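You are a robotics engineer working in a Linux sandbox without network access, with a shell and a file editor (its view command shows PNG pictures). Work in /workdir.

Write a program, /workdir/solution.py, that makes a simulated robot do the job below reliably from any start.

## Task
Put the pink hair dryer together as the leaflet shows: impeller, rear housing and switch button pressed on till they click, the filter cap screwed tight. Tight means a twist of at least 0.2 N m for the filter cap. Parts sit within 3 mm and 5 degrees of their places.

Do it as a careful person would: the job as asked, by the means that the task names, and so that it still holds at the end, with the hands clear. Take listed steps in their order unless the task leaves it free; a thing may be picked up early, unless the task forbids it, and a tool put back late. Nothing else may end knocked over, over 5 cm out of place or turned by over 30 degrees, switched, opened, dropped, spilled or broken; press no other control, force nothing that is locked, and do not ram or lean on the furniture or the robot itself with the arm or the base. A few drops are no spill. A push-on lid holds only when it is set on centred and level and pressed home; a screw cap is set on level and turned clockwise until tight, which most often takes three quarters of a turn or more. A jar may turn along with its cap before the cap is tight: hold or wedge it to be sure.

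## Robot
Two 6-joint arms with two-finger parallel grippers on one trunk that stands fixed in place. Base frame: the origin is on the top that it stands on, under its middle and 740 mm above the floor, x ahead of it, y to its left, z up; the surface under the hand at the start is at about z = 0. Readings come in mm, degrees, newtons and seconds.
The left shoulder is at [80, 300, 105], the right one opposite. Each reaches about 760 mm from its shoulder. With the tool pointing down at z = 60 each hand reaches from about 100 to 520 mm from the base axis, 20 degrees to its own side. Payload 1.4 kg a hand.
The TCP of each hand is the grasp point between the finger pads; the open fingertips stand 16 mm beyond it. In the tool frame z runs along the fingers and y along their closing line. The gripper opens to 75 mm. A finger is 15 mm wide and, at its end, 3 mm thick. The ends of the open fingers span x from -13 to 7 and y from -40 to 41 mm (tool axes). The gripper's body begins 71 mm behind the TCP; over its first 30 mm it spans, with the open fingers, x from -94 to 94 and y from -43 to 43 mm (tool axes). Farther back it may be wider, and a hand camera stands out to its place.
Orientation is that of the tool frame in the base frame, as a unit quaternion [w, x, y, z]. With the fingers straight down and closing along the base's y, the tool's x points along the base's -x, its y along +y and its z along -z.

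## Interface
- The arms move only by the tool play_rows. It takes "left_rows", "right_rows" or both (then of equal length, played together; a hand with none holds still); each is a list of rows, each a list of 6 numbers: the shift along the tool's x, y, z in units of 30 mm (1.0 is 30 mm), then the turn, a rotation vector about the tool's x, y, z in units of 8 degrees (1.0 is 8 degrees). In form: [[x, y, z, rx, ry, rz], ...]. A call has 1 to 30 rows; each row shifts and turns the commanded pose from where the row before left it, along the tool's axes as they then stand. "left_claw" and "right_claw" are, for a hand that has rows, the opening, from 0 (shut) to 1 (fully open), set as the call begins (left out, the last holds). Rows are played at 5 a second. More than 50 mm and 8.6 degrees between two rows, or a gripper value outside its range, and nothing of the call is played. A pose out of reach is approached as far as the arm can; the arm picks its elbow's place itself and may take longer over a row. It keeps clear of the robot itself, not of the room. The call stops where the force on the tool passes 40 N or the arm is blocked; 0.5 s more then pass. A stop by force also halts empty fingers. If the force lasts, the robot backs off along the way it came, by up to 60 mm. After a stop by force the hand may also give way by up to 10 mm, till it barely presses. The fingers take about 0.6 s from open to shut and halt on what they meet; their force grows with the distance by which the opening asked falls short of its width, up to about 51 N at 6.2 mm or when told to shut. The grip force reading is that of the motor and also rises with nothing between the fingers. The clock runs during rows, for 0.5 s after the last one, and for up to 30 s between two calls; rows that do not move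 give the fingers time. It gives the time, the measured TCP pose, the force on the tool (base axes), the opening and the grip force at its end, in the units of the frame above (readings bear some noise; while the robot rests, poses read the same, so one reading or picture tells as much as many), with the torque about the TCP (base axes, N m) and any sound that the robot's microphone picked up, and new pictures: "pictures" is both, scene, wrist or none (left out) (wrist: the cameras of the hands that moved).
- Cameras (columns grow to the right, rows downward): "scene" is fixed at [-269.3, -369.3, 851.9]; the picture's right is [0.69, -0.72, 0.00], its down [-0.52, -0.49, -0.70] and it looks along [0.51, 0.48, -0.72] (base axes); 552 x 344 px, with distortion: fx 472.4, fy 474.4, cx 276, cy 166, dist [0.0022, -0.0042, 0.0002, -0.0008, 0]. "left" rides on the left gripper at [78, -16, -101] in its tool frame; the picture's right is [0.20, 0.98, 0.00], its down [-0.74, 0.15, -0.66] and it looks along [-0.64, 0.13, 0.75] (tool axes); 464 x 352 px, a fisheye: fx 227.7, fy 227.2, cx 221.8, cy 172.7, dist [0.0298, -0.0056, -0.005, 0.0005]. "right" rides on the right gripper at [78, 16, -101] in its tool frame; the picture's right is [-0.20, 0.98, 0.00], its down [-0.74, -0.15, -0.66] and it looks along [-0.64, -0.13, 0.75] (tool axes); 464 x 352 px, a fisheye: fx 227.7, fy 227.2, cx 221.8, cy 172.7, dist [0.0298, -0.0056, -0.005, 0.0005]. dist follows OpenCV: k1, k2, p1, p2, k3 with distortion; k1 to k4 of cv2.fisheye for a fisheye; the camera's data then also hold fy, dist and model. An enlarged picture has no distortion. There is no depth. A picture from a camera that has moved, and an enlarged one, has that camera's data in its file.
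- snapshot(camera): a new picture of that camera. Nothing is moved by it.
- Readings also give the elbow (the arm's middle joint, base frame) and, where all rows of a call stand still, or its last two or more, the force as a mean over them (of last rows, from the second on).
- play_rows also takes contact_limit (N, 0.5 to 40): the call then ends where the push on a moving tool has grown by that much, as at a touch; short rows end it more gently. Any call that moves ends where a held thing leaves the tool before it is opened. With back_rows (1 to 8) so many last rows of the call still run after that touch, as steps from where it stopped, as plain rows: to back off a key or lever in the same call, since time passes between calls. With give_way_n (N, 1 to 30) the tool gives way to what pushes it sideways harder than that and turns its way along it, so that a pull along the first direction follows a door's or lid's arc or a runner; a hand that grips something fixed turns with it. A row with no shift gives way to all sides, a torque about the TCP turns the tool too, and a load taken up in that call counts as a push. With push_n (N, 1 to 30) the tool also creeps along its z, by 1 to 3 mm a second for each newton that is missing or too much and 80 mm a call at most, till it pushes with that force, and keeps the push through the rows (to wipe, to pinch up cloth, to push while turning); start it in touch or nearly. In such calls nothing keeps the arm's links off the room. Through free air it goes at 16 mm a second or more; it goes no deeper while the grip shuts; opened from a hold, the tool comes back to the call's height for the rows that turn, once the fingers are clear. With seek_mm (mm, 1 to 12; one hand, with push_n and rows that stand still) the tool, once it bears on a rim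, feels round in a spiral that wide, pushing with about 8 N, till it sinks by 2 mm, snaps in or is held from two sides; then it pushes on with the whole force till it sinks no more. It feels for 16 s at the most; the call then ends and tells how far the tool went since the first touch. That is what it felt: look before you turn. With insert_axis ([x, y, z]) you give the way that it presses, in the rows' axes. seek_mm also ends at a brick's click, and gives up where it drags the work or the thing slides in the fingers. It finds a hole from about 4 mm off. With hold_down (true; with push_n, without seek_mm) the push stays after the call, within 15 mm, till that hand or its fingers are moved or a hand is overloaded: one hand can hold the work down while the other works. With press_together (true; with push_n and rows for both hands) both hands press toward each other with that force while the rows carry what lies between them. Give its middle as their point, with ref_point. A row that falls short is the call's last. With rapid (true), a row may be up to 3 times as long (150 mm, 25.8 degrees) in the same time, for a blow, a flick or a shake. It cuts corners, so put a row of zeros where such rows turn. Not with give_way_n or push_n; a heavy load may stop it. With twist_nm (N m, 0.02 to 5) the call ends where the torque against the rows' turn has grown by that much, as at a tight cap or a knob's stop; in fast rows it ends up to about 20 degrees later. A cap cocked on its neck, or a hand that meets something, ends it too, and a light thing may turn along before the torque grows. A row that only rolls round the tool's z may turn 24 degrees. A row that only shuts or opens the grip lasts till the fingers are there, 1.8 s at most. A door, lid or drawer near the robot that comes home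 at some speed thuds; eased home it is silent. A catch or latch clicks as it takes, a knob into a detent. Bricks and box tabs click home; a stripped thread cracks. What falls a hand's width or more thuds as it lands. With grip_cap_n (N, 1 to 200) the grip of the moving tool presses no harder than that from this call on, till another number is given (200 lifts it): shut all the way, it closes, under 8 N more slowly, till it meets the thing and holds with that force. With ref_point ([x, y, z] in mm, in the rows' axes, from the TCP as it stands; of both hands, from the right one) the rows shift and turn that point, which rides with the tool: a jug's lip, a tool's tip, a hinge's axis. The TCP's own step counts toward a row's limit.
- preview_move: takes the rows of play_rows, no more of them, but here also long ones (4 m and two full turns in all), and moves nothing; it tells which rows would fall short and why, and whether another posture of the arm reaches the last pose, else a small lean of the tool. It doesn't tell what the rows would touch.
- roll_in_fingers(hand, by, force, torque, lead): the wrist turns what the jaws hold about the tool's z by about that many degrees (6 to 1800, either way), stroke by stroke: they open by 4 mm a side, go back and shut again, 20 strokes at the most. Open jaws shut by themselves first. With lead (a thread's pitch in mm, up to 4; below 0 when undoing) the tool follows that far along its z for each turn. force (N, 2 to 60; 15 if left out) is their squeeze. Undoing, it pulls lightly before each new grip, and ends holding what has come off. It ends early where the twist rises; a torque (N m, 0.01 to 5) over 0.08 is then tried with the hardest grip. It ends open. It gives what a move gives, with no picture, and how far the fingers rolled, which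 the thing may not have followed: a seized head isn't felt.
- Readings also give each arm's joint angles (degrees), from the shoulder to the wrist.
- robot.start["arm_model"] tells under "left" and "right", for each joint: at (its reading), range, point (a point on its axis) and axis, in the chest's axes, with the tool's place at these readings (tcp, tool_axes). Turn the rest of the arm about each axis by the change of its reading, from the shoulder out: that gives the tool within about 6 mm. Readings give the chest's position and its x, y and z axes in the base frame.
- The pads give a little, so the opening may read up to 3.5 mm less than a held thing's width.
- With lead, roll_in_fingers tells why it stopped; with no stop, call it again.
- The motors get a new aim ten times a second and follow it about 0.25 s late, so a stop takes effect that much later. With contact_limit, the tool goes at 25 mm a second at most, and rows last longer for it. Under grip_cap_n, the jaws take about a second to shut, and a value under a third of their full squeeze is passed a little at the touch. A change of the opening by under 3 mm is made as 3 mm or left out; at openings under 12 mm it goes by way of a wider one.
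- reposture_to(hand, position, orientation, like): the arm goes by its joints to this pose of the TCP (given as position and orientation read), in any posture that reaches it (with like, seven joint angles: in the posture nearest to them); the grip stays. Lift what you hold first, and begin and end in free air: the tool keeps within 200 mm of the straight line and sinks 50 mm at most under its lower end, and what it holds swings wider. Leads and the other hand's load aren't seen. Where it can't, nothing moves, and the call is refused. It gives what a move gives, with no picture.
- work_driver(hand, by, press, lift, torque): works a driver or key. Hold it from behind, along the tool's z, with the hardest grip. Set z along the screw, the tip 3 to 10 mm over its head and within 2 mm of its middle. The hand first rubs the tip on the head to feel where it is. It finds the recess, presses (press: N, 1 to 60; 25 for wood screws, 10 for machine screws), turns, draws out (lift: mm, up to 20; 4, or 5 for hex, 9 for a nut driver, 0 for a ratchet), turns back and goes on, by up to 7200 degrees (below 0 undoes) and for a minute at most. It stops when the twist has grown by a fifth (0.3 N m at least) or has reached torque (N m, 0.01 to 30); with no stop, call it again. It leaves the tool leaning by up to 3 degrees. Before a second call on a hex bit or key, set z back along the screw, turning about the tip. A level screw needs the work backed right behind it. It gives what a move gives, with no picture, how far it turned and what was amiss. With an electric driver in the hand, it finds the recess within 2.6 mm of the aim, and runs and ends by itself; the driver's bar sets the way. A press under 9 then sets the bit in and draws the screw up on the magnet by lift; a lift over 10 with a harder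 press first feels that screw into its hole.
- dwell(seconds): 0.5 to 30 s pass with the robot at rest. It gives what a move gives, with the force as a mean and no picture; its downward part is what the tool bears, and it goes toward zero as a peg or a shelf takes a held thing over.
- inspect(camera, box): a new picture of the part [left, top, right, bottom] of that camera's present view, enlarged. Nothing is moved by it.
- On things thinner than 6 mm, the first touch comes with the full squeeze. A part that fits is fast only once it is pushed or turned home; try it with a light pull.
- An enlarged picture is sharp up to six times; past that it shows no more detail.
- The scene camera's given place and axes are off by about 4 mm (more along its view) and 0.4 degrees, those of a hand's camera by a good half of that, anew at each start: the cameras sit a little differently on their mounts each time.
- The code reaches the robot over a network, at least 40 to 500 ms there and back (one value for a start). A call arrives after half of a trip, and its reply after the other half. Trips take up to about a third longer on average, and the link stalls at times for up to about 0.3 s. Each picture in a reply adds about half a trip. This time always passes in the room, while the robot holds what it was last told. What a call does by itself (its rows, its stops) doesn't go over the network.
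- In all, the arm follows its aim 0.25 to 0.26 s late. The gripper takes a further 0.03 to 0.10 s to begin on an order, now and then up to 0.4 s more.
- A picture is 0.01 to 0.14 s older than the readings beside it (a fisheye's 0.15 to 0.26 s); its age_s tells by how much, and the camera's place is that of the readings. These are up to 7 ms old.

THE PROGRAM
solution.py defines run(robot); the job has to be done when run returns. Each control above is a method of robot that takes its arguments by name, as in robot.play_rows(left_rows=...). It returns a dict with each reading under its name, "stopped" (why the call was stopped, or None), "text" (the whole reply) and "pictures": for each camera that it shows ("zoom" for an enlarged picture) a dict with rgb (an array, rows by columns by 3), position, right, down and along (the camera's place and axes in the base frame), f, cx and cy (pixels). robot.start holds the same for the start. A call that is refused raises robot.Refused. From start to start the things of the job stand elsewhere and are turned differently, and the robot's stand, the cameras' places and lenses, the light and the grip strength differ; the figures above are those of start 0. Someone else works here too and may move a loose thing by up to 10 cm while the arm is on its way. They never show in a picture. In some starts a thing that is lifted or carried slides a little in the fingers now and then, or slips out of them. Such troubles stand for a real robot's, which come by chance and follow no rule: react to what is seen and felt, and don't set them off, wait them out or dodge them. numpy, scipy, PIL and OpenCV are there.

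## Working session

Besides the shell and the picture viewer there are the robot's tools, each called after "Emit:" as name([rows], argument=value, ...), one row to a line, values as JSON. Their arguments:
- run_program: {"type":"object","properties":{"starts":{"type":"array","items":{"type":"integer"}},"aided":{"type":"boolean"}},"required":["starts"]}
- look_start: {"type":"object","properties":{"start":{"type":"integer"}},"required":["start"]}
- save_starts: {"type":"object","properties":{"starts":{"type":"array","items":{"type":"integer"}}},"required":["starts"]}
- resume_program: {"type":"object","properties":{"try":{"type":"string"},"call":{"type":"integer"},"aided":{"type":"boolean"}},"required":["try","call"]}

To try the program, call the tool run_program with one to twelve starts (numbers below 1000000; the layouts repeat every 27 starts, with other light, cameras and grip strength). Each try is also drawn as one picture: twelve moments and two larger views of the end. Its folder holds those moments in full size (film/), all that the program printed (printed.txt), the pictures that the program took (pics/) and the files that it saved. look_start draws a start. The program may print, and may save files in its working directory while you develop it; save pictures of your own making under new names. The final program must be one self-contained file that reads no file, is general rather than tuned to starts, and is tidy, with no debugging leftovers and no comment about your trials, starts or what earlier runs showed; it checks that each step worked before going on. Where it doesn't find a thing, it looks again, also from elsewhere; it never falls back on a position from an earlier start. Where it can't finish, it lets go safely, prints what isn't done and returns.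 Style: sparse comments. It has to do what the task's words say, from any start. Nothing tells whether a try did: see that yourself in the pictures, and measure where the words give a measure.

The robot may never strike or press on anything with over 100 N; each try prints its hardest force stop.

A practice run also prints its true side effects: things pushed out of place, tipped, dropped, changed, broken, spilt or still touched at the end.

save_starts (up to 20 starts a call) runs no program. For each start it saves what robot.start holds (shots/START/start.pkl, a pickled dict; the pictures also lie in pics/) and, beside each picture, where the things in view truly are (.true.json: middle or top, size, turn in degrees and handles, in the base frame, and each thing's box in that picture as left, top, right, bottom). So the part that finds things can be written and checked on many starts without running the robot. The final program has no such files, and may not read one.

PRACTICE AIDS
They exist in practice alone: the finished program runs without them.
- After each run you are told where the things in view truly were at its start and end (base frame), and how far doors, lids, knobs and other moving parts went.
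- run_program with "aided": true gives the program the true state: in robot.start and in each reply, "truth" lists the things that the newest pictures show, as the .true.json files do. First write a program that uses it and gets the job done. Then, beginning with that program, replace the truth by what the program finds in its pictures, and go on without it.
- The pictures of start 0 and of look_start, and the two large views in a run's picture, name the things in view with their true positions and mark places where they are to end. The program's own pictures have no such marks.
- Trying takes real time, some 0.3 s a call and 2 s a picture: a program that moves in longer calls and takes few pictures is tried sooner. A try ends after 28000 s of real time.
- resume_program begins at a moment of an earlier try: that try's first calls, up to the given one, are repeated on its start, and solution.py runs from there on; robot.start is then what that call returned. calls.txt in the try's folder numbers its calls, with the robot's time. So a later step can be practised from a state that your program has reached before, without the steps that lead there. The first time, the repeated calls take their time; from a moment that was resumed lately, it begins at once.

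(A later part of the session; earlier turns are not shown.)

```bash
cd /workdir; cat src/a_base.py src/b_vision.py
```

```text
import itertools
import math
from collections import namedtuple
from dataclasses import dataclass
from functools import lru_cache

import numpy as np
import cv2
from scipy.spatial import ConvexHull
from scipy.spatial.distance import cdist
from scipy.spatial.transform import Rotation

UP = np.array([0.0, 0.0, 1.0])


def vec(*a):
    return np.array(a, float)


def norm(v):
    return math.sqrt(float(np.dot(v, v)))


def unit(v):
    return np.asarray(v, float) / (norm(v) + 1e-12)


def cross(a, b):
    return np.array([a[1] * b[2] - a[2] * b[1], a[2] * b[0] - a[0] * b[2], a[0] * b[1] - a[1] * b[0]])


def rot(v):
    return cv2.Rodrigues(np.asarray(v, float))[0]


def rotvec(R):
    return Rotation.from_matrix(R).as_rotvec()


def angle(a, b):
    return math.degrees(math.atan2(norm(cross(a, b)), float(np.dot(a, b))))


def swing(a, b):
    """The shortest turn that takes direction a to direction b."""
    c = cross(a, b)
    return rot(unit(c) * math.atan2(norm(c), float(np.dot(a, b))))


def pose(R=None, p=None):
    T = np.eye(4)
    if R is not None:
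        T[:3, :3] = R
    if p is not None:
        T[:3, 3] = p
    return T


def inv(T):
    return pose(T[:3, :3].T, -T[:3, :3].T @ T[:3, 3])


def apply(T, p):
    return np.asarray(p) @ T[:3, :3].T + T[:3, 3]


def shifted(T, d):
    return pose(T[:3, :3], T[:3, 3] + d)


def turned(T, point, axis, degrees):
    R = rot(unit(axis) * math.radians(degrees))
    return pose(R, point - R @ point) @ T


def gap(A, B):
    """Distance (mm) and angle (degrees) between two poses."""
    c = (np.trace(A[:3, :3].T @ B[:3, :3]) - 1) / 2
    return norm(A[:3, 3] - B[:3, 3]), math.degrees(math.acos(min(1.0, max(-1.0, c))))


def blend(A, B, s):
    R = A[:3, :3] @ rot(s * rotvec(A[:3, :3].T @ B[:3, :3]))
    return pose(R, A[:3, 3] + s * (B[:3, 3] - A[:3, 3]))


def tool_axes(azimuth, lean):
    """Fingers down, closing across the azimuth, their tips swung toward it by lean (degrees)."""
    return rot(UP * math.radians(azimuth)) @ rot(vec(0, math.radians(180 - lean), 0))


# ---------------------------------------------------------------- arm kinematics

LIMITS = np.array([[-148, 173], [-88, 118], [2, 175], [-88, 88], [2, 178], [-118, 118]], float)
UPPER, FORE, FORE_BEND = 264.0, math.hypot(245.0, 60.0), math.degrees(math.atan2(60.0, 245.0))
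WRIST, HAND, CRANK = 74.0, 166.3, 44.0


def rot_y(deg):
    c, s = math.cos(math.radians(deg)), math.sin(math.radians(deg))
    return np.array([[c, 0, s], [0, 1, 0], [-s, 0, c]])


def rot_z(deg):
    c, s = math.cos(math.radians(deg)), math.sin(math.radians(deg))
    return np.array([[c, -s, 0], [s, c, 0], [0, 0, 1]])


def forward(sign, q):
    """Tool pose, joint points and joint axes of the left (+1) or right (-1) arm."""
    base = vec(60, 300 * sign, 105)
    R1 = rot_z(-sign * q[0])
    shoulder = base + 20 * R1[:, 0]
    R2 = R1 @ rot_y(q[1])
    elbow = shoulder + UPPER * R2[:, 2]
    R3 = R2 @ rot_y(q[2] - 90)
    wrist = elbow + R3 @ vec(245, 0, 60)
    R4 = R3 @ rot_y(q[3])
    knuckle = wrist + WRIST * R4[:, 0]
    R5 = R4 @ rot_z(sign * (q[4] - 90))
    R6 = R5 @ rot_y(90) @ rot_z(-sign * q[5])
    T = pose(R6, knuckle + R6 @ vec(CRANK, 0, HAND))
    n = R1[:, 1]
    return T, np.array([base, shoulder, elbow, wrist, knuckle, knuckle]), np.array(
        [-sign * UP, n, n, n, sign * R4[:, 2], -sign * R6[:, 2]])


def inverse(sign, T):
    """Joint angles for a tool pose (elbow up), or None where the links are too short."""
    R = T[:3, :3]
    d = T[:3, 3] - R @ vec(CRANK, 0, HAND) - vec(60, 300 * sign, 105)
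    az = math.degrees(math.atan2(d[1], d[0]))
    R1 = rot_z(az)
    z = R1.T @ R[:, 2]
    pitch = math.degrees(math.atan2(-z[2], z[0]))
    pitch += 360 * (pitch < -90)
    yaw = math.degrees(math.asin(min(1.0, max(-1.0, z[1]))))
    r = math.hypot(d[0], d[1]) - 20 - WRIST * math.cos(math.radians(pitch))
    h = d[2] + WRIST * math.sin(math.radians(pitch))
    c = (r * r + h * h - UPPER ** 2 - FORE ** 2) / (2 * UPPER * FORE)
    if abs(c) > 1:
        return None
    bend = math.acos(c)
    q2 = math.degrees(math.atan2(r, h) - math.atan2(FORE * math.sin(bend), UPPER + FORE * c))
    q3 = math.degrees(bend) + FORE_BEND
    M = (R1 @ rot_y(pitch) @ rot_z(yaw) @ rot_y(90)).T @ R
    return vec(-sign * az, q2, q3, pitch - q2 - q3 + 90, 90 + sign * yaw,
               -sign * math.degrees(math.atan2(M[1, 0], M[0, 0])))


def slack(q):
    """How far (degrees) the joints are from their ends and from a stretched elbow."""
    if q is None:
        return -99.0
    return float(min((q - LIMITS[:, 0]).min(), (LIMITS[:, 1] - q).min(), q[2] - FORE_BEND - 12))


# ---------------------------------------------------------------- fitting shapes to pictures

class Picture:
    """An undistorted picture; T is the camera's pose as far as it is known."""

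    def __init__(self, data):
        self.rgb = np.ascontiguousarray(data["rgb"], np.uint8)
        self.h, self.w = self.rgb.shape[:2]
        self.f, self.c = float(data["f"]), vec(data["cx"], data["cy"])
        U, _, V = np.linalg.svd(np.array([data["right"], data["down"], data["along"]]).T)
        self.read = pose(U @ V, data["position"])
        self.T = self.read.copy()
        self.blockers, self.source, self.shares = [], None, None
        self._smooth = {}

    @property
    def eye(self):
        return self.T[:3, 3]

    def project(self, P):
        X = (np.atleast_2d(P) - self.T[:3, 3]) @ self.T[:3, :3]
        return self.c + self.f * X[:, :2] / np.maximum(X[:, 2:], 1e-3), X

    def ray(self, uv):
        uv = np.atleast_2d(uv)
        return np.c_[(uv - self.c) / self.f, np.ones(len(uv))] @ self.T[:3, :3].T

    def on_level(self, uv, z):
        d = self.ray(uv)
        return self.eye + d * ((z - self.eye[2]) / np.minimum(d[:, 2], -1e-6))[:, None]

    def inside(self, uv, margin=0):
        return (uv.min(1) >= margin) & (uv[:, 0] <= self.w - 1 - margin) & (uv[:, 1] <= self.h - 1 - margin)

    def tones(self, sigma):
        """Log brightness and two log colour ratios, so that shade counts for little."""
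        if sigma not in self._smooth:
            g = np.log(cv2.GaussianBlur(self.rgb.astype(np.float32), (0, 0), sigma) + 18)
            r, gr, b = g[..., 0], g[..., 1], g[..., 2]
            self._smooth[sigma] = np.dstack([(r + gr + b) / 3, 1.5 * (r - gr), 1.2 * (b - (r + gr) / 2)])
        return self._smooth[sigma]


def lookup(image, uv):
    uv = np.asarray(uv, np.float32)
    flat = uv.reshape(len(uv), -1, 2)
    out = cv2.remap(image, flat[..., 0], flat[..., 1], cv2.INTER_LINEAR, borderMode=cv2.BORDER_REPLICATE)
    return out.reshape(uv.shape[:-1] + image.shape[2:])


class Hull:
    """A convex block given by its corners."""

    def __init__(self, corners):
        self.corners = np.array(corners, float)
        self.planes = np.unique(ConvexHull(self.corners).equations.round(5), axis=0)

    def entry(self, P, D):
        """Where the lines P + t D enter and leave the block."""
        a = P @ self.planes[:, :3].T + self.planes[:, 3]
        b = D @ self.planes[:, :3].T
        t = -a / np.where(np.abs(b) < 1e-9, 1e-9, b)
        return np.where(b < -1e-9, t, -1e9).max(1), np.where(b >= -1e-9, t, 1e9).min(1)

    def distance(self, P):
        return (P @ self.planes[:, :3].T + self.planes[:, 3]).max(-1)


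def box(x0, x1, y0, y1, z0, z1):
    return Hull([(x, y, z) for x in (x0, x1) for y in (y0, y1) for z in (z0, z1)])


class Shape:
    """Outlines (r, z, weight of the ring there, weight of the flank that follows) turned about z,
    with straight edges (from, to, weight) and blocks that hide what lies behind them."""

    def __init__(self, outlines=(), lines=(), blocks=()):
        self.rings = [v[:3] for o in outlines for v in o if v[2] > 0]
        self.cones = np.array([(*a[:2], *b[:2], a[3]) for o in outlines for a, b in zip(o, o[1:])]).reshape(-1, 5)
        self.lines = [(vec(*a), vec(*b), w) for a, b, w in lines]
        self.blocks = list(blocks)

    def hits(self, P, D):
        """For each line P + t D, all t at which it meets a surface (nan for none)."""
        out = [np.full((len(P), 1), np.nan)]
        if len(self.cones):
            r0, z0, r1, z1 = self.cones[:, :4].T
            flat = np.abs(z1 - z0) < 1e-3
            k = (r1 - r0) / np.where(flat, 1, z1 - z0)
            pp, pd, dd = ((u[:, :2] * v[:, :2]).sum(1)[:, None] for u, v in ((P, P), (P, D), (D, D)))
            pz, dz = P[:, 2:], np.where(np.abs(D[:, 2:]) < 1e-9, 1e-9, D[:, 2:])
            r = r0 + k * (pz - z0)
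            a, b, c = dd - (k * dz) ** 2, pd - r * k * dz, pp - r * r
            with np.errstate(invalid="ignore", divide="ignore"):
                root = np.sqrt(b * b - a * c)
                for t in ((-b - root) / a, (-b + root) / a):
                    z = pz + t * dz
                    out.append(np.where(~flat & ((z - z0) * (z - z1) <= 0), t, np.nan))
                t = (z0 - pz) / dz
                r = np.sqrt(np.maximum(pp + 2 * t * pd + t * t * dd, 0))
                out.append(np.where(flat & ((r - r0) * (r - r1) <= 0), t, np.nan))
        for block in self.blocks:
            a, b = block.entry(P, D)
            out += [np.where(a < b, t, np.nan)[:, None] for t in (a, b)]
        return np.hstack(out)

    def hides(self, P, eye, skin=0.8):
        D = eye - P
        far = np.linalg.norm(D, axis=1, keepdims=True)
        t = self.hits(P, D / far)
        return ((t > skin) & (t < far)).any(1)

    def edges(self, eye, step):
        """Points, tangents, weights and edge numbers of all edges seen from eye, hidden ones too."""
        parts = []
        for r, z, w in self.rings:
            n = int(min(120, max(14, 2 * math.pi * r / step)))
            a = (np.arange(n) + 0.5) * 2 * math.pi / n
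            c, s = np.cos(a), np.sin(a)
            parts.append((np.c_[r * c, r * s, np.full(n, z)], np.c_[-s, c, 0 * c], w))
        lines = list(self.lines)
        rho, az = math.hypot(eye[0], eye[1]), math.atan2(eye[1], eye[0])
        for r0, z0, r1, z1, w in self.cones:
            if w > 0:
                c = (r0 + (r1 - r0) * (eye[2] - z0) / (z1 - z0)) / max(rho, 1e-6)
                for side in (-1, 1) if abs(c) < 0.97 else ():
                    u = vec(math.cos(az + side * math.acos(c)), math.sin(az + side * math.acos(c)), 0)
                    lines.append(((r0 + 0.03) * u + z0 * UP, (r1 + 0.03) * u + z1 * UP, w))
        for a, b, w in lines:
            n = int(min(70, max(2, norm(b - a) / step)))
            parts.append((a + np.outer((np.arange(n) + 0.5) / n, b - a), np.tile(unit(b - a), (n, 1)), w))
        return (np.vstack([p[0] for p in parts]), np.vstack([p[1] for p in parts]),
                np.concatenate([np.full(len(p[0]), float(p[2])) for p in parts]),
                np.concatenate([np.full(len(p[0]), i) for i, p in enumerate(parts)]))


class Balls:
    """Rows of x, y, z, r that hide what lies behind them."""

    def __init__(self, balls):
        self.centres, self.radii = balls[:, :3], balls[:, 3]

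    def hides(self, P, eye):
        D, C = P - eye, self.centres - eye
        dots, far = D @ C.T, (D * D).sum(1)[:, None]
        t = np.clip(dots / far, 0, 1)
        return ((C * C).sum(1) - 2 * t * dots + t * t * far < self.radii ** 2).any(1)


def unblocked(P, eye, blockers):
    ok = np.ones(len(P), bool)
    for shape, T in blockers:
        Ti = inv(T)
        ok &= ~shape.hides(apply(Ti, P), apply(Ti, eye))
    return ok


class Trace:
    """The visible edges of some placed shapes in a picture, and how they move with a small
    shift and turn about a pivot."""

    def __init__(self, pic, placed, pivot, spacing=7.0):
        cols = []
        for k, (shape, T) in enumerate(placed):
            eye = apply(inv(T), pic.eye)
            depth = max(60.0, float((T[:3, 3] - pic.eye) @ pic.T[:3, 2]))
            P, D, w, ids = shape.edges(eye, spacing * depth / pic.f)
            cols.append((apply(T, P), D @ T[:3, :3].T, w, ids + 1000 * k))
        P, D, w, ids = (np.concatenate(c) for c in zip(*cols))
        uv, X = pic.project(P)
        ok = pic.inside(uv, 3) & (X[:, 2] > 20)
        own = np.ones(len(P), bool)
        own[ok] = unblocked(P[ok], pic.eye, placed)
        self.possible = float(w[own].sum())
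        ok &= own
        ok[ok] = unblocked(P[ok], pic.eye, pic.blockers)
        self.pic, self.index = pic, np.flatnonzero(ok)
        self.P, self.uv, self.w, self.ids, X = P[ok], uv[ok], w[ok], ids[ok], X[ok]
        d = D[ok] @ pic.T[:3, :3]
        t = d[:, :2] - X[:, :2] * d[:, 2:] / X[:, 2:]
        length = np.linalg.norm(t, axis=1, keepdims=True)
        self.t = t / (length + 1e-9)
        self.w = self.w * np.minimum(1, length[:, 0] + 0.1)
        self.n = np.c_[-self.t[:, 1], self.t[:, 0]]
        g = np.c_[self.n, -(self.n * X[:, :2]).sum(1) / X[:, 2]] * (pic.f / X[:, 2:])
        self.g = g @ pic.T[:3, :3].T
        self.J = np.c_[self.g, np.cross(self.P - pivot, self.g)]

    def scan(self, reach, stride=1.0):
        """Edge strength (0 to 1) across each point, at self.s pixels from it."""
        sigma = 0.9 if stride < 1.5 else 1.6 if stride < 3 else 2.8
        m = int(math.ceil(reach / stride)) + 2
        s = np.arange(-m, m + 1) * stride
        side = np.arange(-2, 3) * 1.5
        uv = self.uv[:, None, None] + s[None, :, None, None] * self.n[:, None, None]
        uv = uv + side[None, None, :, None] * self.t[:, None, None]
        v = lookup(self.pic.tones(sigma), uv)
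        self.across = v.mean(2)
        g = np.linalg.norm(self.across[:, 2:] - self.across[:, :-2], axis=2) / (2 * stride)
        along = np.linalg.norm(v[:, 1:-1, 3:].mean(2) - v[:, 1:-1, :2].mean(2), axis=2) / 4.5
        g = np.maximum(g - 0.5 * along, 0) * (sigma + 0.6)
        a, b, c = g[:, :-2], g[:, 1:-1], g[:, 2:]
        peak = (b > a) & (b >= c)
        self.s = s[2:-2]
        self.at = self.s + stride * np.where(peak, 0.5 * (a - c) / np.minimum(a - 2 * b + c, -1e-9), 0)
        self.strength = np.where(peak, b * b / (b * b + 0.03 ** 2) * (0.75 + 0.25 * np.minimum(b / 0.25, 1)), 0)
        self.stride = stride
        return self

    def match(self, shift, sigma):
        """The likeliest edge for each point once it has moved by shift: its place and its worth."""
        p = self.strength * np.exp(-0.5 * ((self.at - shift[:, None]) / sigma) ** 2)
        k = p.argmax(1)
        rows = np.arange(len(k))
        return self.at[rows, k], p[rows, k]

    def table(self, sigma):
        """The worth of each place across each point."""
        m = int(math.ceil(2 * sigma / self.stride))
        padded = np.pad(self.strength, ((0, 0), (m, m)))
        n = self.strength.shape[1]
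        return np.max([padded[:, m + k:m + k + n] * math.exp(-0.5 * (k * self.stride / sigma) ** 2)
                       for k in range(-m, m + 1)], axis=0).astype(np.float32)


def twist(d, pivot):
    R = rot(d[3:])
    return pose(R, pivot + d[:3] - R @ pivot)


def untwist(M, pivot):
    return np.r_[apply(M, pivot) - pivot, rotvec(M[:3, :3])]


def spread(shift, turn, axes=None):
    """Covariance of a shift (mm) and a turn (degrees), given along the columns of axes."""
    C = np.diag(np.r_[np.broadcast_to(shift, 3), np.radians(np.broadcast_to(turn, 3))] ** 2.0)
    if axes is None:
        return C
    B = np.kron(np.eye(2), axes)
    return B @ C @ B.T


class Fit:
    """Moves placed shapes, all as one, onto the edges of some pictures.
    M is the motion found, score the share of their edges that the pictures bear out."""

    DRAWS = np.random.default_rng(0).normal(size=(1500, 6))

    def __init__(self, pics, placed, pivot, prior, start=None, scales=(1.0, 0.5, 0.25), spacing=7.0):
        self.pics, self.placed, self.pivot, self.spacing = pics, placed, np.array(pivot, float), spacing
        self.prior, self.M = prior, np.eye(4) if start is None else start
        self.score = self.seen = self.count = 0.0
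        self.H = np.zeros((6, 6))
        self.search(scales)
        for sigmas in ((4, 3, 2.2), (2.2, 1.6, 1.2), (1.2, 1.0)):
            self.polish(sigmas)

    def traces(self, spacing):
        placed = [(s, self.M @ T) for s, T in self.placed]
        out = [Trace(p, placed, apply(self.M, self.pivot), spacing) for p in self.pics]
        self.possible = sum(t.possible for t in out)
        return [t for t in out if len(t.w) > 3]

    def search(self, scales):
        root = np.linalg.cholesky(self.prior)
        for scale in scales:
            traces = self.traces(self.spacing * 1.5)
            if not traces:
                return
            wide = max(np.percentile(np.linalg.norm(t.J @ root, axis=1), 80) for t in traces) * scale
            if wide < 1.5:
                return
            reach = min(3 * wide + 3, 110)
            for t in traces:
                t.scan(reach, max(1.0, reach / 30))
            here = np.linalg.solve(root, untwist(self.M, self.pivot))
            best, size = np.zeros((1, 6)), 1.3 * scale
            for blur in (0.3, 0.17, 0.1):
                z = (best[:, None] + size * self.DRAWS.reshape(len(best), -1, 6)).reshape(-1, 6)
                z[:len(best)] = best
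                worth = -0.004 * ((z + here) ** 2).sum(1)
                total = sum(t.w.sum() for t in traces)
                for t in traces:
                    tab = t.table(max(1.2, blur * min(wide, 30)))
                    k = np.rint(((z @ root.T) @ t.J.T - t.s[0]) / t.stride).astype(int)
                    ok = (k >= 0) & (k < tab.shape[1])
                    worth += (tab[np.arange(len(t.w)), np.clip(k, 0, tab.shape[1] - 1)] * ok) @ t.w / total
                best, size = z[np.argsort(-worth)[:15]], size * 0.35
            self.M = twist(root @ best[0], apply(self.M, self.pivot)) @ self.M

    def polish(self, sigmas):
        self.last = traces = [t.scan(3 * sigmas[0] + 2) for t in self.traces(self.spacing)]
        if not traces:
            self.score = self.seen = self.count = 0.0
            return
        here, stiff, d = untwist(self.M, self.pivot), np.linalg.inv(self.prior), np.zeros(6)
        for sigma in np.repeat(sigmas, 2):
            H, b = np.zeros((6, 6)), np.zeros(6)
            for t in traces:
                t.found, t.worth = t.match(t.J @ d, sigma)
                w = t.w * t.worth / (0.15 + t.worth) * np.sqrt(t.worth) / (1.5 * sigma) ** 2
                H += t.J.T @ (t.J * w[:, None])
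                b += t.J.T @ (w * t.found)
            d = np.linalg.solve(H + stiff, b - stiff @ here)
        self.H = H
        self.M = twist(d, apply(self.M, self.pivot)) @ self.M
        self.count = sum(t.w.sum() for t in traces)
        self.score = sum(t.w @ t.worth for t in traces) / self.count
        self.seen = self.count / max(self.possible, 1e-6)
```

```bash
cd /workdir; cat src/c_models.py src/d_world.py
```

```text
# ---------------------------------------------------------------- the things of the job

BOARD_TOP, BOARD_HALF = 14.0, vec(275, 165)
BODY_ON_BOARD = pose(None, vec(-40, -15, BOARD_TOP))
LEAFLET_ON_BOARD = pose(None, vec(-6, 265, 0))
STEM_ON_BODY = pose(None, vec(85.5, 0, 0))


def board_shape():
    c = [BOARD_HALF * s for s in ((-1, -1), (1, -1), (1, 1), (-1, 1))]
    return Shape(lines=[((*c[i], BOARD_TOP), (*c[i - 1], BOARD_TOP), 1) for i in range(4)],
                 blocks=[box(-275, 275, -165, 165, 0, BOARD_TOP)])


def body_shape():
    cradle = [(37.8, 0, 0.5, 1), (37.8, 11.5, 1, 0), (27.4, 11.5, 0, 0)]
    barrel = [(27.4, 11.5, 0, 0.5), (32.2, 38, 0, 0.5), (34.5, 50.4, 0, 1), (34.5, 73, 1, 0), (30, 73, 0.5, 1),
              (30, 82, 1, 0), (25.85, 82, 1, 0), (25.85, 14, 0, 0)]
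    handle = [((40, y, z), (143, y, z), 0.4) for y in (-14.5, 14.5) for z in (36.5, 58.3)]
    return Shape([cradle, barrel], handle, [box(30, 149.5, -14.4, 14.4, 36.6, 58.2), box(104, 126, -24, 24, 0, 36)])


def heater_shape():
    lines = []
    for R in map(rot_z, (0, 90, 180, 270)):
        for y in (-1, 1):
            corners = [R @ vec(x, y, z) for x, z in ((2, 0), (22, 0), (22, 43), (8, 43))]
            lines += [(a, b, 0.5) for a, b in zip(corners, corners[1:])]
    return Shape([[(8, 43, 0.7, 1.5), (8, 57, 1.5, 0), (0, 57, 0, 0)]], lines,
                 [box(-22, 22, -1, 1, 0, 43), box(-1, 1, -22, 22, 0, 43)])


def impeller_shape():
    outline = [(9, 71.7, 10.5), (23.3, 81.9, 10.6), (25.5, 73.4, 9.3), (25.7, 61.6, 6.5), (25.3, 51.4, 4),
               (22.3, 43.7, 2.7), (16.5, 38.3, 0.6), (9, 41.6, 2.8)]
    lines, blades = [], []
    for k in range(7):
        v = np.array([rot_z(k * 360 / 7 + a) @ vec(r, 0, z) for r, a, z in outline])
        lines += [(a, b, 0.6) for a, b in zip(v, v[1:])]
        blades.append(Hull(v.mean(0) + 0.88 * (v - v.mean(0))))
    hub = [(0, 0, 0, 0), (9, 0, 0, 0), (9, 11, 0, 1.5), (9, 20.5, 1, 0), (7.5, 22, 1, 0), (0, 22, 0, 0)]
    return Shape([hub], lines, blades)


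Grip = namedtuple("Grip", "height width shy", defaults=(0,))


@dataclass(eq=False)
class Part:
    """A part in its own frame: z along its axis, from its underside."""
    name: str
    shape: Shape
    tubes: list             # (outer r, inner r, from z, to z) that fill its room
    paint: dict             # its materials, the main one first
    clarity: float          # the share of its edges that a picture usually bears out
    grips: list             # the first is for putting it in
    squeeze: float
    mouth: float            # heights of its underside in the body's frame: where it enters,
    release: float          # where the fingers' travel ends
    seat: float             # and where it belongs
    snaps: bool = False
    snug: bool = False
    fold: int = 0           # its count of blades or plates
    lying: float = 90       # its tilt when it has fallen over
    reversible: bool = False
    T: np.ndarray = None
    state: str = "loose"

    def __post_init__(self):
        self.radius, self.height = max(t[0] for t in self.tubes), max(t[3] for t in self.tubes)
        self.size = math.hypot(self.radius, self.height / 2)
        self.colour = next(iter(self.paint))
        a = np.arange(12) * math.pi / 6
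        self.corners = np.array([(r * math.cos(b), r * math.sin(b), z) for r, _, *ends in self.tubes for z in ends for b in a])

    @property
    def middle(self):
        return apply(self.T, UP * self.height / 2)

    @property
    def tilt(self):
        return angle(self.T[:3, 2], UP)


def make_parts():
    """The parts in the leaflet's order."""
    liner = Shape([[(23, 0, 1, 0), (25.5, 0, 1, 1), (25.5, 60, 1, 0), (23, 60, 1, 0), (23, 0, 0, 0)]])
    motor = Shape([[(21, 0, 0, 0), (25.5, 0, 1, 1), (25.5, 11.3, 1, 0), (21, 11.3, 1, 0), (21, 0, 0, 0)],
                   [(0, 0, 0, 0), (12, 0, 0, 1), (12, 34.4, 1, 0), (10.5, 36, 1, 0), (2, 36, 0, 1), (2, 46, 1, 0),
                    (0, 46, 0, 0)]])
    housing = Shape([[(30.3, 0, 0, 0), (34.5, 0, 1, 1), (34.5, 16.5, 0, 1), (31.7, 51.8, 1, 1), (27.7, 62, 0, 0),
                      (26, 62, 1, 1), (26, 76, 1, 0), (22, 76, 1, 0), (22, 66, 0, 0), (0, 66, 0, 0)]])
    lint = Shape([[(0, 0, 0, 0), (20.9, 0.2, 1, 1), (20.9, 15.8, 1, 0), (0, 15.8, 0, 0)]])
    cap = Shape([[(26.3, 0, 1, 0), (29.8, 0, 1, 1), (29.8, 20, 1, 0), (26.3, 20, 1, 0), (0, 20, 0, 0)]])
    button = Shape([[(0, 8, 0, 0), (3, 8, 0, 0), (3, 1.4, 1.5, 0), (4.4, 0, 0, 0), (9, 0, 1, 1), (9, 14, 1, 1),
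                     (7, 16, 1, 0), (0, 16, 0, 0)]])
    return [
        Part("mica liner", liner, [(25.5, 23, 0, 60)], {"olive": 1, "black": 0.6}, 0.68,
             [Grip(54, 51), Grip(36, 51)], 25, 82, 41, 12, snug=True, reversible=True),
        Part("heater core", heater_shape(), [(22, 0, 0, 43), (8, 0, 43, 57)], {"olive": 1, "white": 0.7, "black": 0.3}, 0.65,
             [Grip(54, 16), Grip(26, 44)], 30, 82, 24, 12, fold=4),
        Part("dryer motor", motor, [(25.5, 0, 0, 11.3), (12, 0, 11.3, 36), (2, 0, 36, 46)], {"black": 1, "white": 0.5}, 0.68,
             [Grip(27, 24), Grip(6, 51)], 40, 82, 72, 72, snug=True, lying=122),
        Part("dryer impeller", impeller_shape(), [(25.5, 0, 0, 11), (9, 0, 11, 22)], {"white": 1}, 0.5,
             [Grip(22, 18), Grip(5, 50)], 50, 118, 112, 108, snaps=True, fold=7, lying=143),
        Part("rear housing", housing, [(34.5, 0, 0, 52), (31, 0, 52, 62), (26, 0, 62, 76)], {"pink": 1}, 0.66,
             [Grip(73, 52)], 50, 82, 74, 72, snaps=True, lying=93),
        Part("lint filter", lint, [(21, 0, 0, 16)], {"teal": 1}, 0.78,
             [Grip(17, 42), Grip(12, 42), Grip(8, 42)], 5, 148, 141, 137, reversible=True),
        Part("filter cap", cap, [(30, 0, 0, 20)], {"white": 1}, 0.82, [Grip(14, 60), Grip(8, 60)], 40, 148, 141, 138),
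        Part("switch button", button, [(9, 0, 0, 16)], {"black": 1}, 0.74,
             [Grip(13, 18), Grip(11, 18, 3.5), Grip(5, 18, 3.5)], 50, 68, 61, 60, snaps=True)]


BOARD, BODY = board_shape(), body_shape()
STEM = Shape([[(3, 59.6, 1, 2), (3, 67.3, 1, 0), (2.3, 68, 1, 0), (0, 68, 0, 0)]])
LEAFLET = Shape(blocks=[Hull([(x, y, z) for x in (-222, 222) for y, z in ((-97, 0), (57, 267), (97, 0))])])
WALL = box(-1500, 1500, 358, 900, -100, 1500)
BODY_TUBES = [(38, 0, 0, 12), (34.5, 25.8, 12, 73), (30, 25.8, 73, 82)]
BODY_BLOCKS = [box(30, 150, -15, 15, 36, 60), box(103, 127, -25, 25, 0, 46)]

FINGER = [(16, -5, 0, 3), (8, -13, 0, 4.5), (0, -21, 0, 6), (-14, -34, 0.5, 9), (-28, -47, 2, 15),
          (-45, -72, 3.5, 23), (-60, -100, 4.5, 30)]
PAD = vec(-1, 0, 10)


def finger_corners(width, side, sections):
    """FINGER's sections are (z, x of the slanted edge, inner y, outer y); the straight edge is at x = 7."""
    return [(x, side * (width / 2 + y), z) for z, x0, y0, y1 in sections for x in (x0, 7) for y in (y0, y1)]


def finger_outline(width):
    """What the hand's own camera sees of the edges of its fingers."""
    lines = []
    for side in (-1, 1):
        v = [(x, side * (width / 2 + y), z) for x, y, z in (
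            (6.3, 7.2, -11), (6.3, 2.4, 15.6), (5.3, 0.1, 16), (-5.3, -0.1, 14.9), (-27.7, 0.5, -10))]
        lines += zip(v, v[1:], (1, 3, 3, 1))
    return Shape(lines=lines)


@lru_cache(maxsize=None)
def hand_shape(width):
    blocks = [box(-100, 6, -43, 43, -87, -63)]
    for side in (-1, 1):
        blocks += [Hull(finger_corners(width, side, FINGER[:4])), Hull(finger_corners(width, side, FINGER[3:]))]
    return Shape(blocks=blocks)


@lru_cache(maxsize=None)
def hand_balls(width, sign):
    """Balls (x, y, z, r in the tool frame) that cover the hand."""
    balls = []
    for side in (-1, 1):
        for z, x0, y0, y1 in FINGER:
            r = 0.05 * (16 - z)
            balls += [(x, side * (width / 2 + y), z, r) for x in np.linspace(x0, 7, 3 if z > -20 else 5) for y in (y0, y1)]
    balls += [(x, y, -76, 17) for x in (-92, -60, -30, -2) for y in (-36, 0, 36)]
    balls += [(-44, 0, z, 37) for z in (-110, -145, -180)]
    balls += [(86, -18 * sign, -112, 24), (52, -12 * sign, -120, 18), (18, 0, -124, 18)]
    return np.array(balls, float)


# ---------------------------------------------------------------- what is where

class Obstacles:
    """Signed distance to tubes (pose, outer r, inner r, from z, to z), convex blocks and balls."""

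    def __init__(self, tubes, blocks, balls):
        self.axis = np.array([t[0][:3, 2] for t in tubes])
        self.centre = np.array([apply(t[0], UP * (t[3] + t[4]) / 2) for t in tubes])
        self.outer, self.inner, self.half = np.array([(t[1], t[2] or -99, (t[4] - t[3]) / 2) for t in tubes]).T
        self.blocks = [(block, inv(T)) for block, T in blocks]
        self.balls = balls

    def room(self, P, blocks=None, depth=0):
        d = P[:, None] - self.centre
        t = (d * self.axis).sum(2)
        rho = np.sqrt(np.maximum((d * d).sum(2) - t * t, 0))
        a, b = np.abs(t) - self.half, np.maximum(rho - self.outer, self.inner - rho)
        room = (np.hypot(np.maximum(a, 0), np.maximum(b, 0)) + np.minimum(np.maximum(a, b), 0)).min(1)
        room = np.minimum(room, P[:, 2] + depth)
        for block, T in blocks or self.blocks:
            room = np.minimum(room, block.distance(apply(T, P)))
        if len(self.balls):
            room = np.minimum(room, (cdist(P, self.balls[:, :3]) - self.balls[:, 3]).min(1))
        return room

    def room_across(self, P):
        """Like room, but the surfaces that things stand on don't count."""
        return self.room(P, self.blocks[1:], 999)

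    def clearance(self, balls):
        return float((self.room(balls[:, :3]) - balls[:, 3]).min())


def moved_balls(T, balls):
    return np.c_[apply(T, balls[:, :3]), balls[:, 3]]


POST_BALLS = np.array([(0, 0, 20, 62)] + [(-110, y, 645, 50) for y in (-45, 0, 45)] + [
    (-0.3 * h, 0, 60 + h, 34) for h in range(0, 560, 28)], float)


class World:
    STAND = [(np.eye(4), 52, 0, 0, 50), (np.eye(4), 45, 0, 50, 110), (pose(rot_y(-16.7), vec(0, 0, 60)), 34, 0, 0, 560),
             (pose(None, vec(-110, 0, 590)), 110, 0, 0, 110)] + [
        (pose(None, vec(60, y, 0)), 45, 0, 0, 130) for y in (-300, 300)]
    PLATES = [(box(22, 98, y - 103, y + 103, 0, 16), np.eye(4)) for y in (-300, 300)]

    def __init__(self):
        self.parts = make_parts()
        self.board = self.body = self.leaflet = None
        self.arms = []

    def set_board(self, T):
        self.board, self.body, self.leaflet = T, T @ BODY_ON_BOARD, T @ LEAFLET_ON_BOARD

    def part(self, name):
        return next(p for p in self.parts if p.name == name)

    def home(self, part, height=None):
        """The pose of a part at its place, or on the way there with its underside at this height."""
        T = self.body @ STEM_ON_BODY if part.name == "switch button" else self.body
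        return shifted(T, UP * (part.seat if height is None else height))

    def headroom(self, part):
        """The height over which a part can be brought in from the side."""
        return max([part.mouth] + [p.seat + p.height for p in self.parts if p.state == "home" and part.name != "switch button"])

    def dryer(self):
        return [(BODY, self.body), (STEM, self.body @ STEM_ON_BODY)] + [
            (p.shape, p.T) for p in self.parts if p.state == "home"]

    def landmarks(self):
        return [(BOARD, self.board)] + self.dryer()

    def blockers(self):
        """All that may hide something in a picture."""
        if self.board is None:
            return []
        return self.landmarks() + [(LEAFLET, self.leaflet)] + [
            (p.shape, p.T) for p in self.parts if p.T is not None and p.state != "home"]

    def obstacles(self, arm=None, skip=(), parked=False):
        tubes, blocks = list(self.STAND), list(self.PLATES)
        if self.board is not None:
            tubes += [(self.body, *t) for t in BODY_TUBES] + [(self.body @ STEM_ON_BODY, 3, 0, 59, 68)]
            blocks = [(BOARD.blocks[0], self.board), (WALL, self.board), (LEAFLET.blocks[0], self.leaflet)] + blocks
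            blocks += [(b, self.body) for b in BODY_BLOCKS]
        for p in self.parts:
            if p.T is not None and p.state != "held" and p not in skip:
                tubes += [(p.T, r, inner * (p.state == "home"), z0, z1) for r, inner, z0, z1 in p.tubes]
        others = [a.balls(a.park if parked else a.q, coarse=True) for a in self.arms if arm is not None and a is not arm]
        return Obstacles(tubes, blocks, np.vstack(others) if others else [])

    def level(self, p):
        """Height of the surface under a point."""
        return BOARD_TOP if (np.abs(apply(inv(self.board), p)[:2]) < BOARD_HALF).all() else 0.0


def board_marks():
    """Points in the board's frame: pairs on and off its free edges, on the leaflet and on the dryer body."""
    rim = [(x, -165, 0, -1) for x in np.linspace(-250, 250, 14)]
    rim += [(275 * s, y, s, 0) for s in (-1, 1) for y in np.linspace(-140, 140, 9)]
    rim = np.array(rim)
    inner, outer = (np.c_[rim[:, :2] + d * rim[:, 2:], np.full(len(rim), z)] for d, z in ((-20, BOARD_TOP), (26, 0)))
    paper = [apply(LEAFLET_ON_BOARD, vec(x, -97 + 0.577 * z, z)) for x in np.linspace(-185, 185, 6) for z in (45, 140, 235)]
    pink = [apply(BODY_ON_BOARD, vec(x, 0, 50)) for x in (-20, 0, 20, 50, 75, 100, 125)]
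    return inner, outer, np.array(paper), np.array(pink)


def board_likeness(pic, poses):
    """How well the colours of a picture suit each of many board poses (an array of them)."""
    tones, to_camera = pic.tones(1.6), inv(pic.T) @ poses

    def colours(P):
        X = P @ to_camera[:, :3, :3].transpose(0, 2, 1) + to_camera[:, None, :3, 3]
        uv = pic.c + pic.f * X[..., :2] / np.maximum(X[..., 2:], 1e-3)
        seen = (X[..., 2] > 20) & (uv > 0).all(2) & (uv < (pic.w, pic.h)).all(2)
        return np.moveaxis(lookup(tones, np.clip(uv, -1, 2000)), 2, 0), seen

    (a, seen_a), (b, seen_b), (paper, seen_paper), (pink, seen_pink) = map(colours, board_marks())
    wood = seen_a & seen_b & (a[2] < -0.2) & (b[2] < -0.2) & (a[1] > 0) & (b[1] > 0)
    score = (wood * np.clip((b[1] - a[1]) / 0.15, -1, 1)).sum(1)
    score += 0.5 * (seen_paper * np.where(paper[2] < -0.3, -1, paper[0] > 4.6)).sum(1)
    return score + 1.5 * (seen_pink & (pink[1] > 0.35) & (pink[2] > -0.15)).sum(1)


def many_twists(d, pivot):
    T = np.tile(np.eye(4), (len(d), 1, 1))
    T[:, :3, :3] = Rotation.from_rotvec(d[:, 3:]).as_matrix()
    T[:, :3, 3] = pivot + d[:, :3] - T[:, :3, :3] @ pivot
    return T


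def rough_motion(pic, board, pivot, prior):
    """The motion of the board, within a wide prior, that best suits the colours of a picture."""
    root, rng = np.linalg.cholesky(prior), np.random.default_rng(1)
    best, size = np.zeros((1, 6)), 1.4
    for _ in range(4):
        z = (best[:, None] + size * rng.normal(size=(len(best), 6000 // len(best), 6))).reshape(-1, 6)
        worth = board_likeness(pic, many_twists(z @ root.T, pivot) @ board) - 0.15 * (z * z).sum(1)
        best, size = z[np.argsort(-worth)[:60]], size * 0.45
    return twist(root @ best.mean(0), pivot)
```

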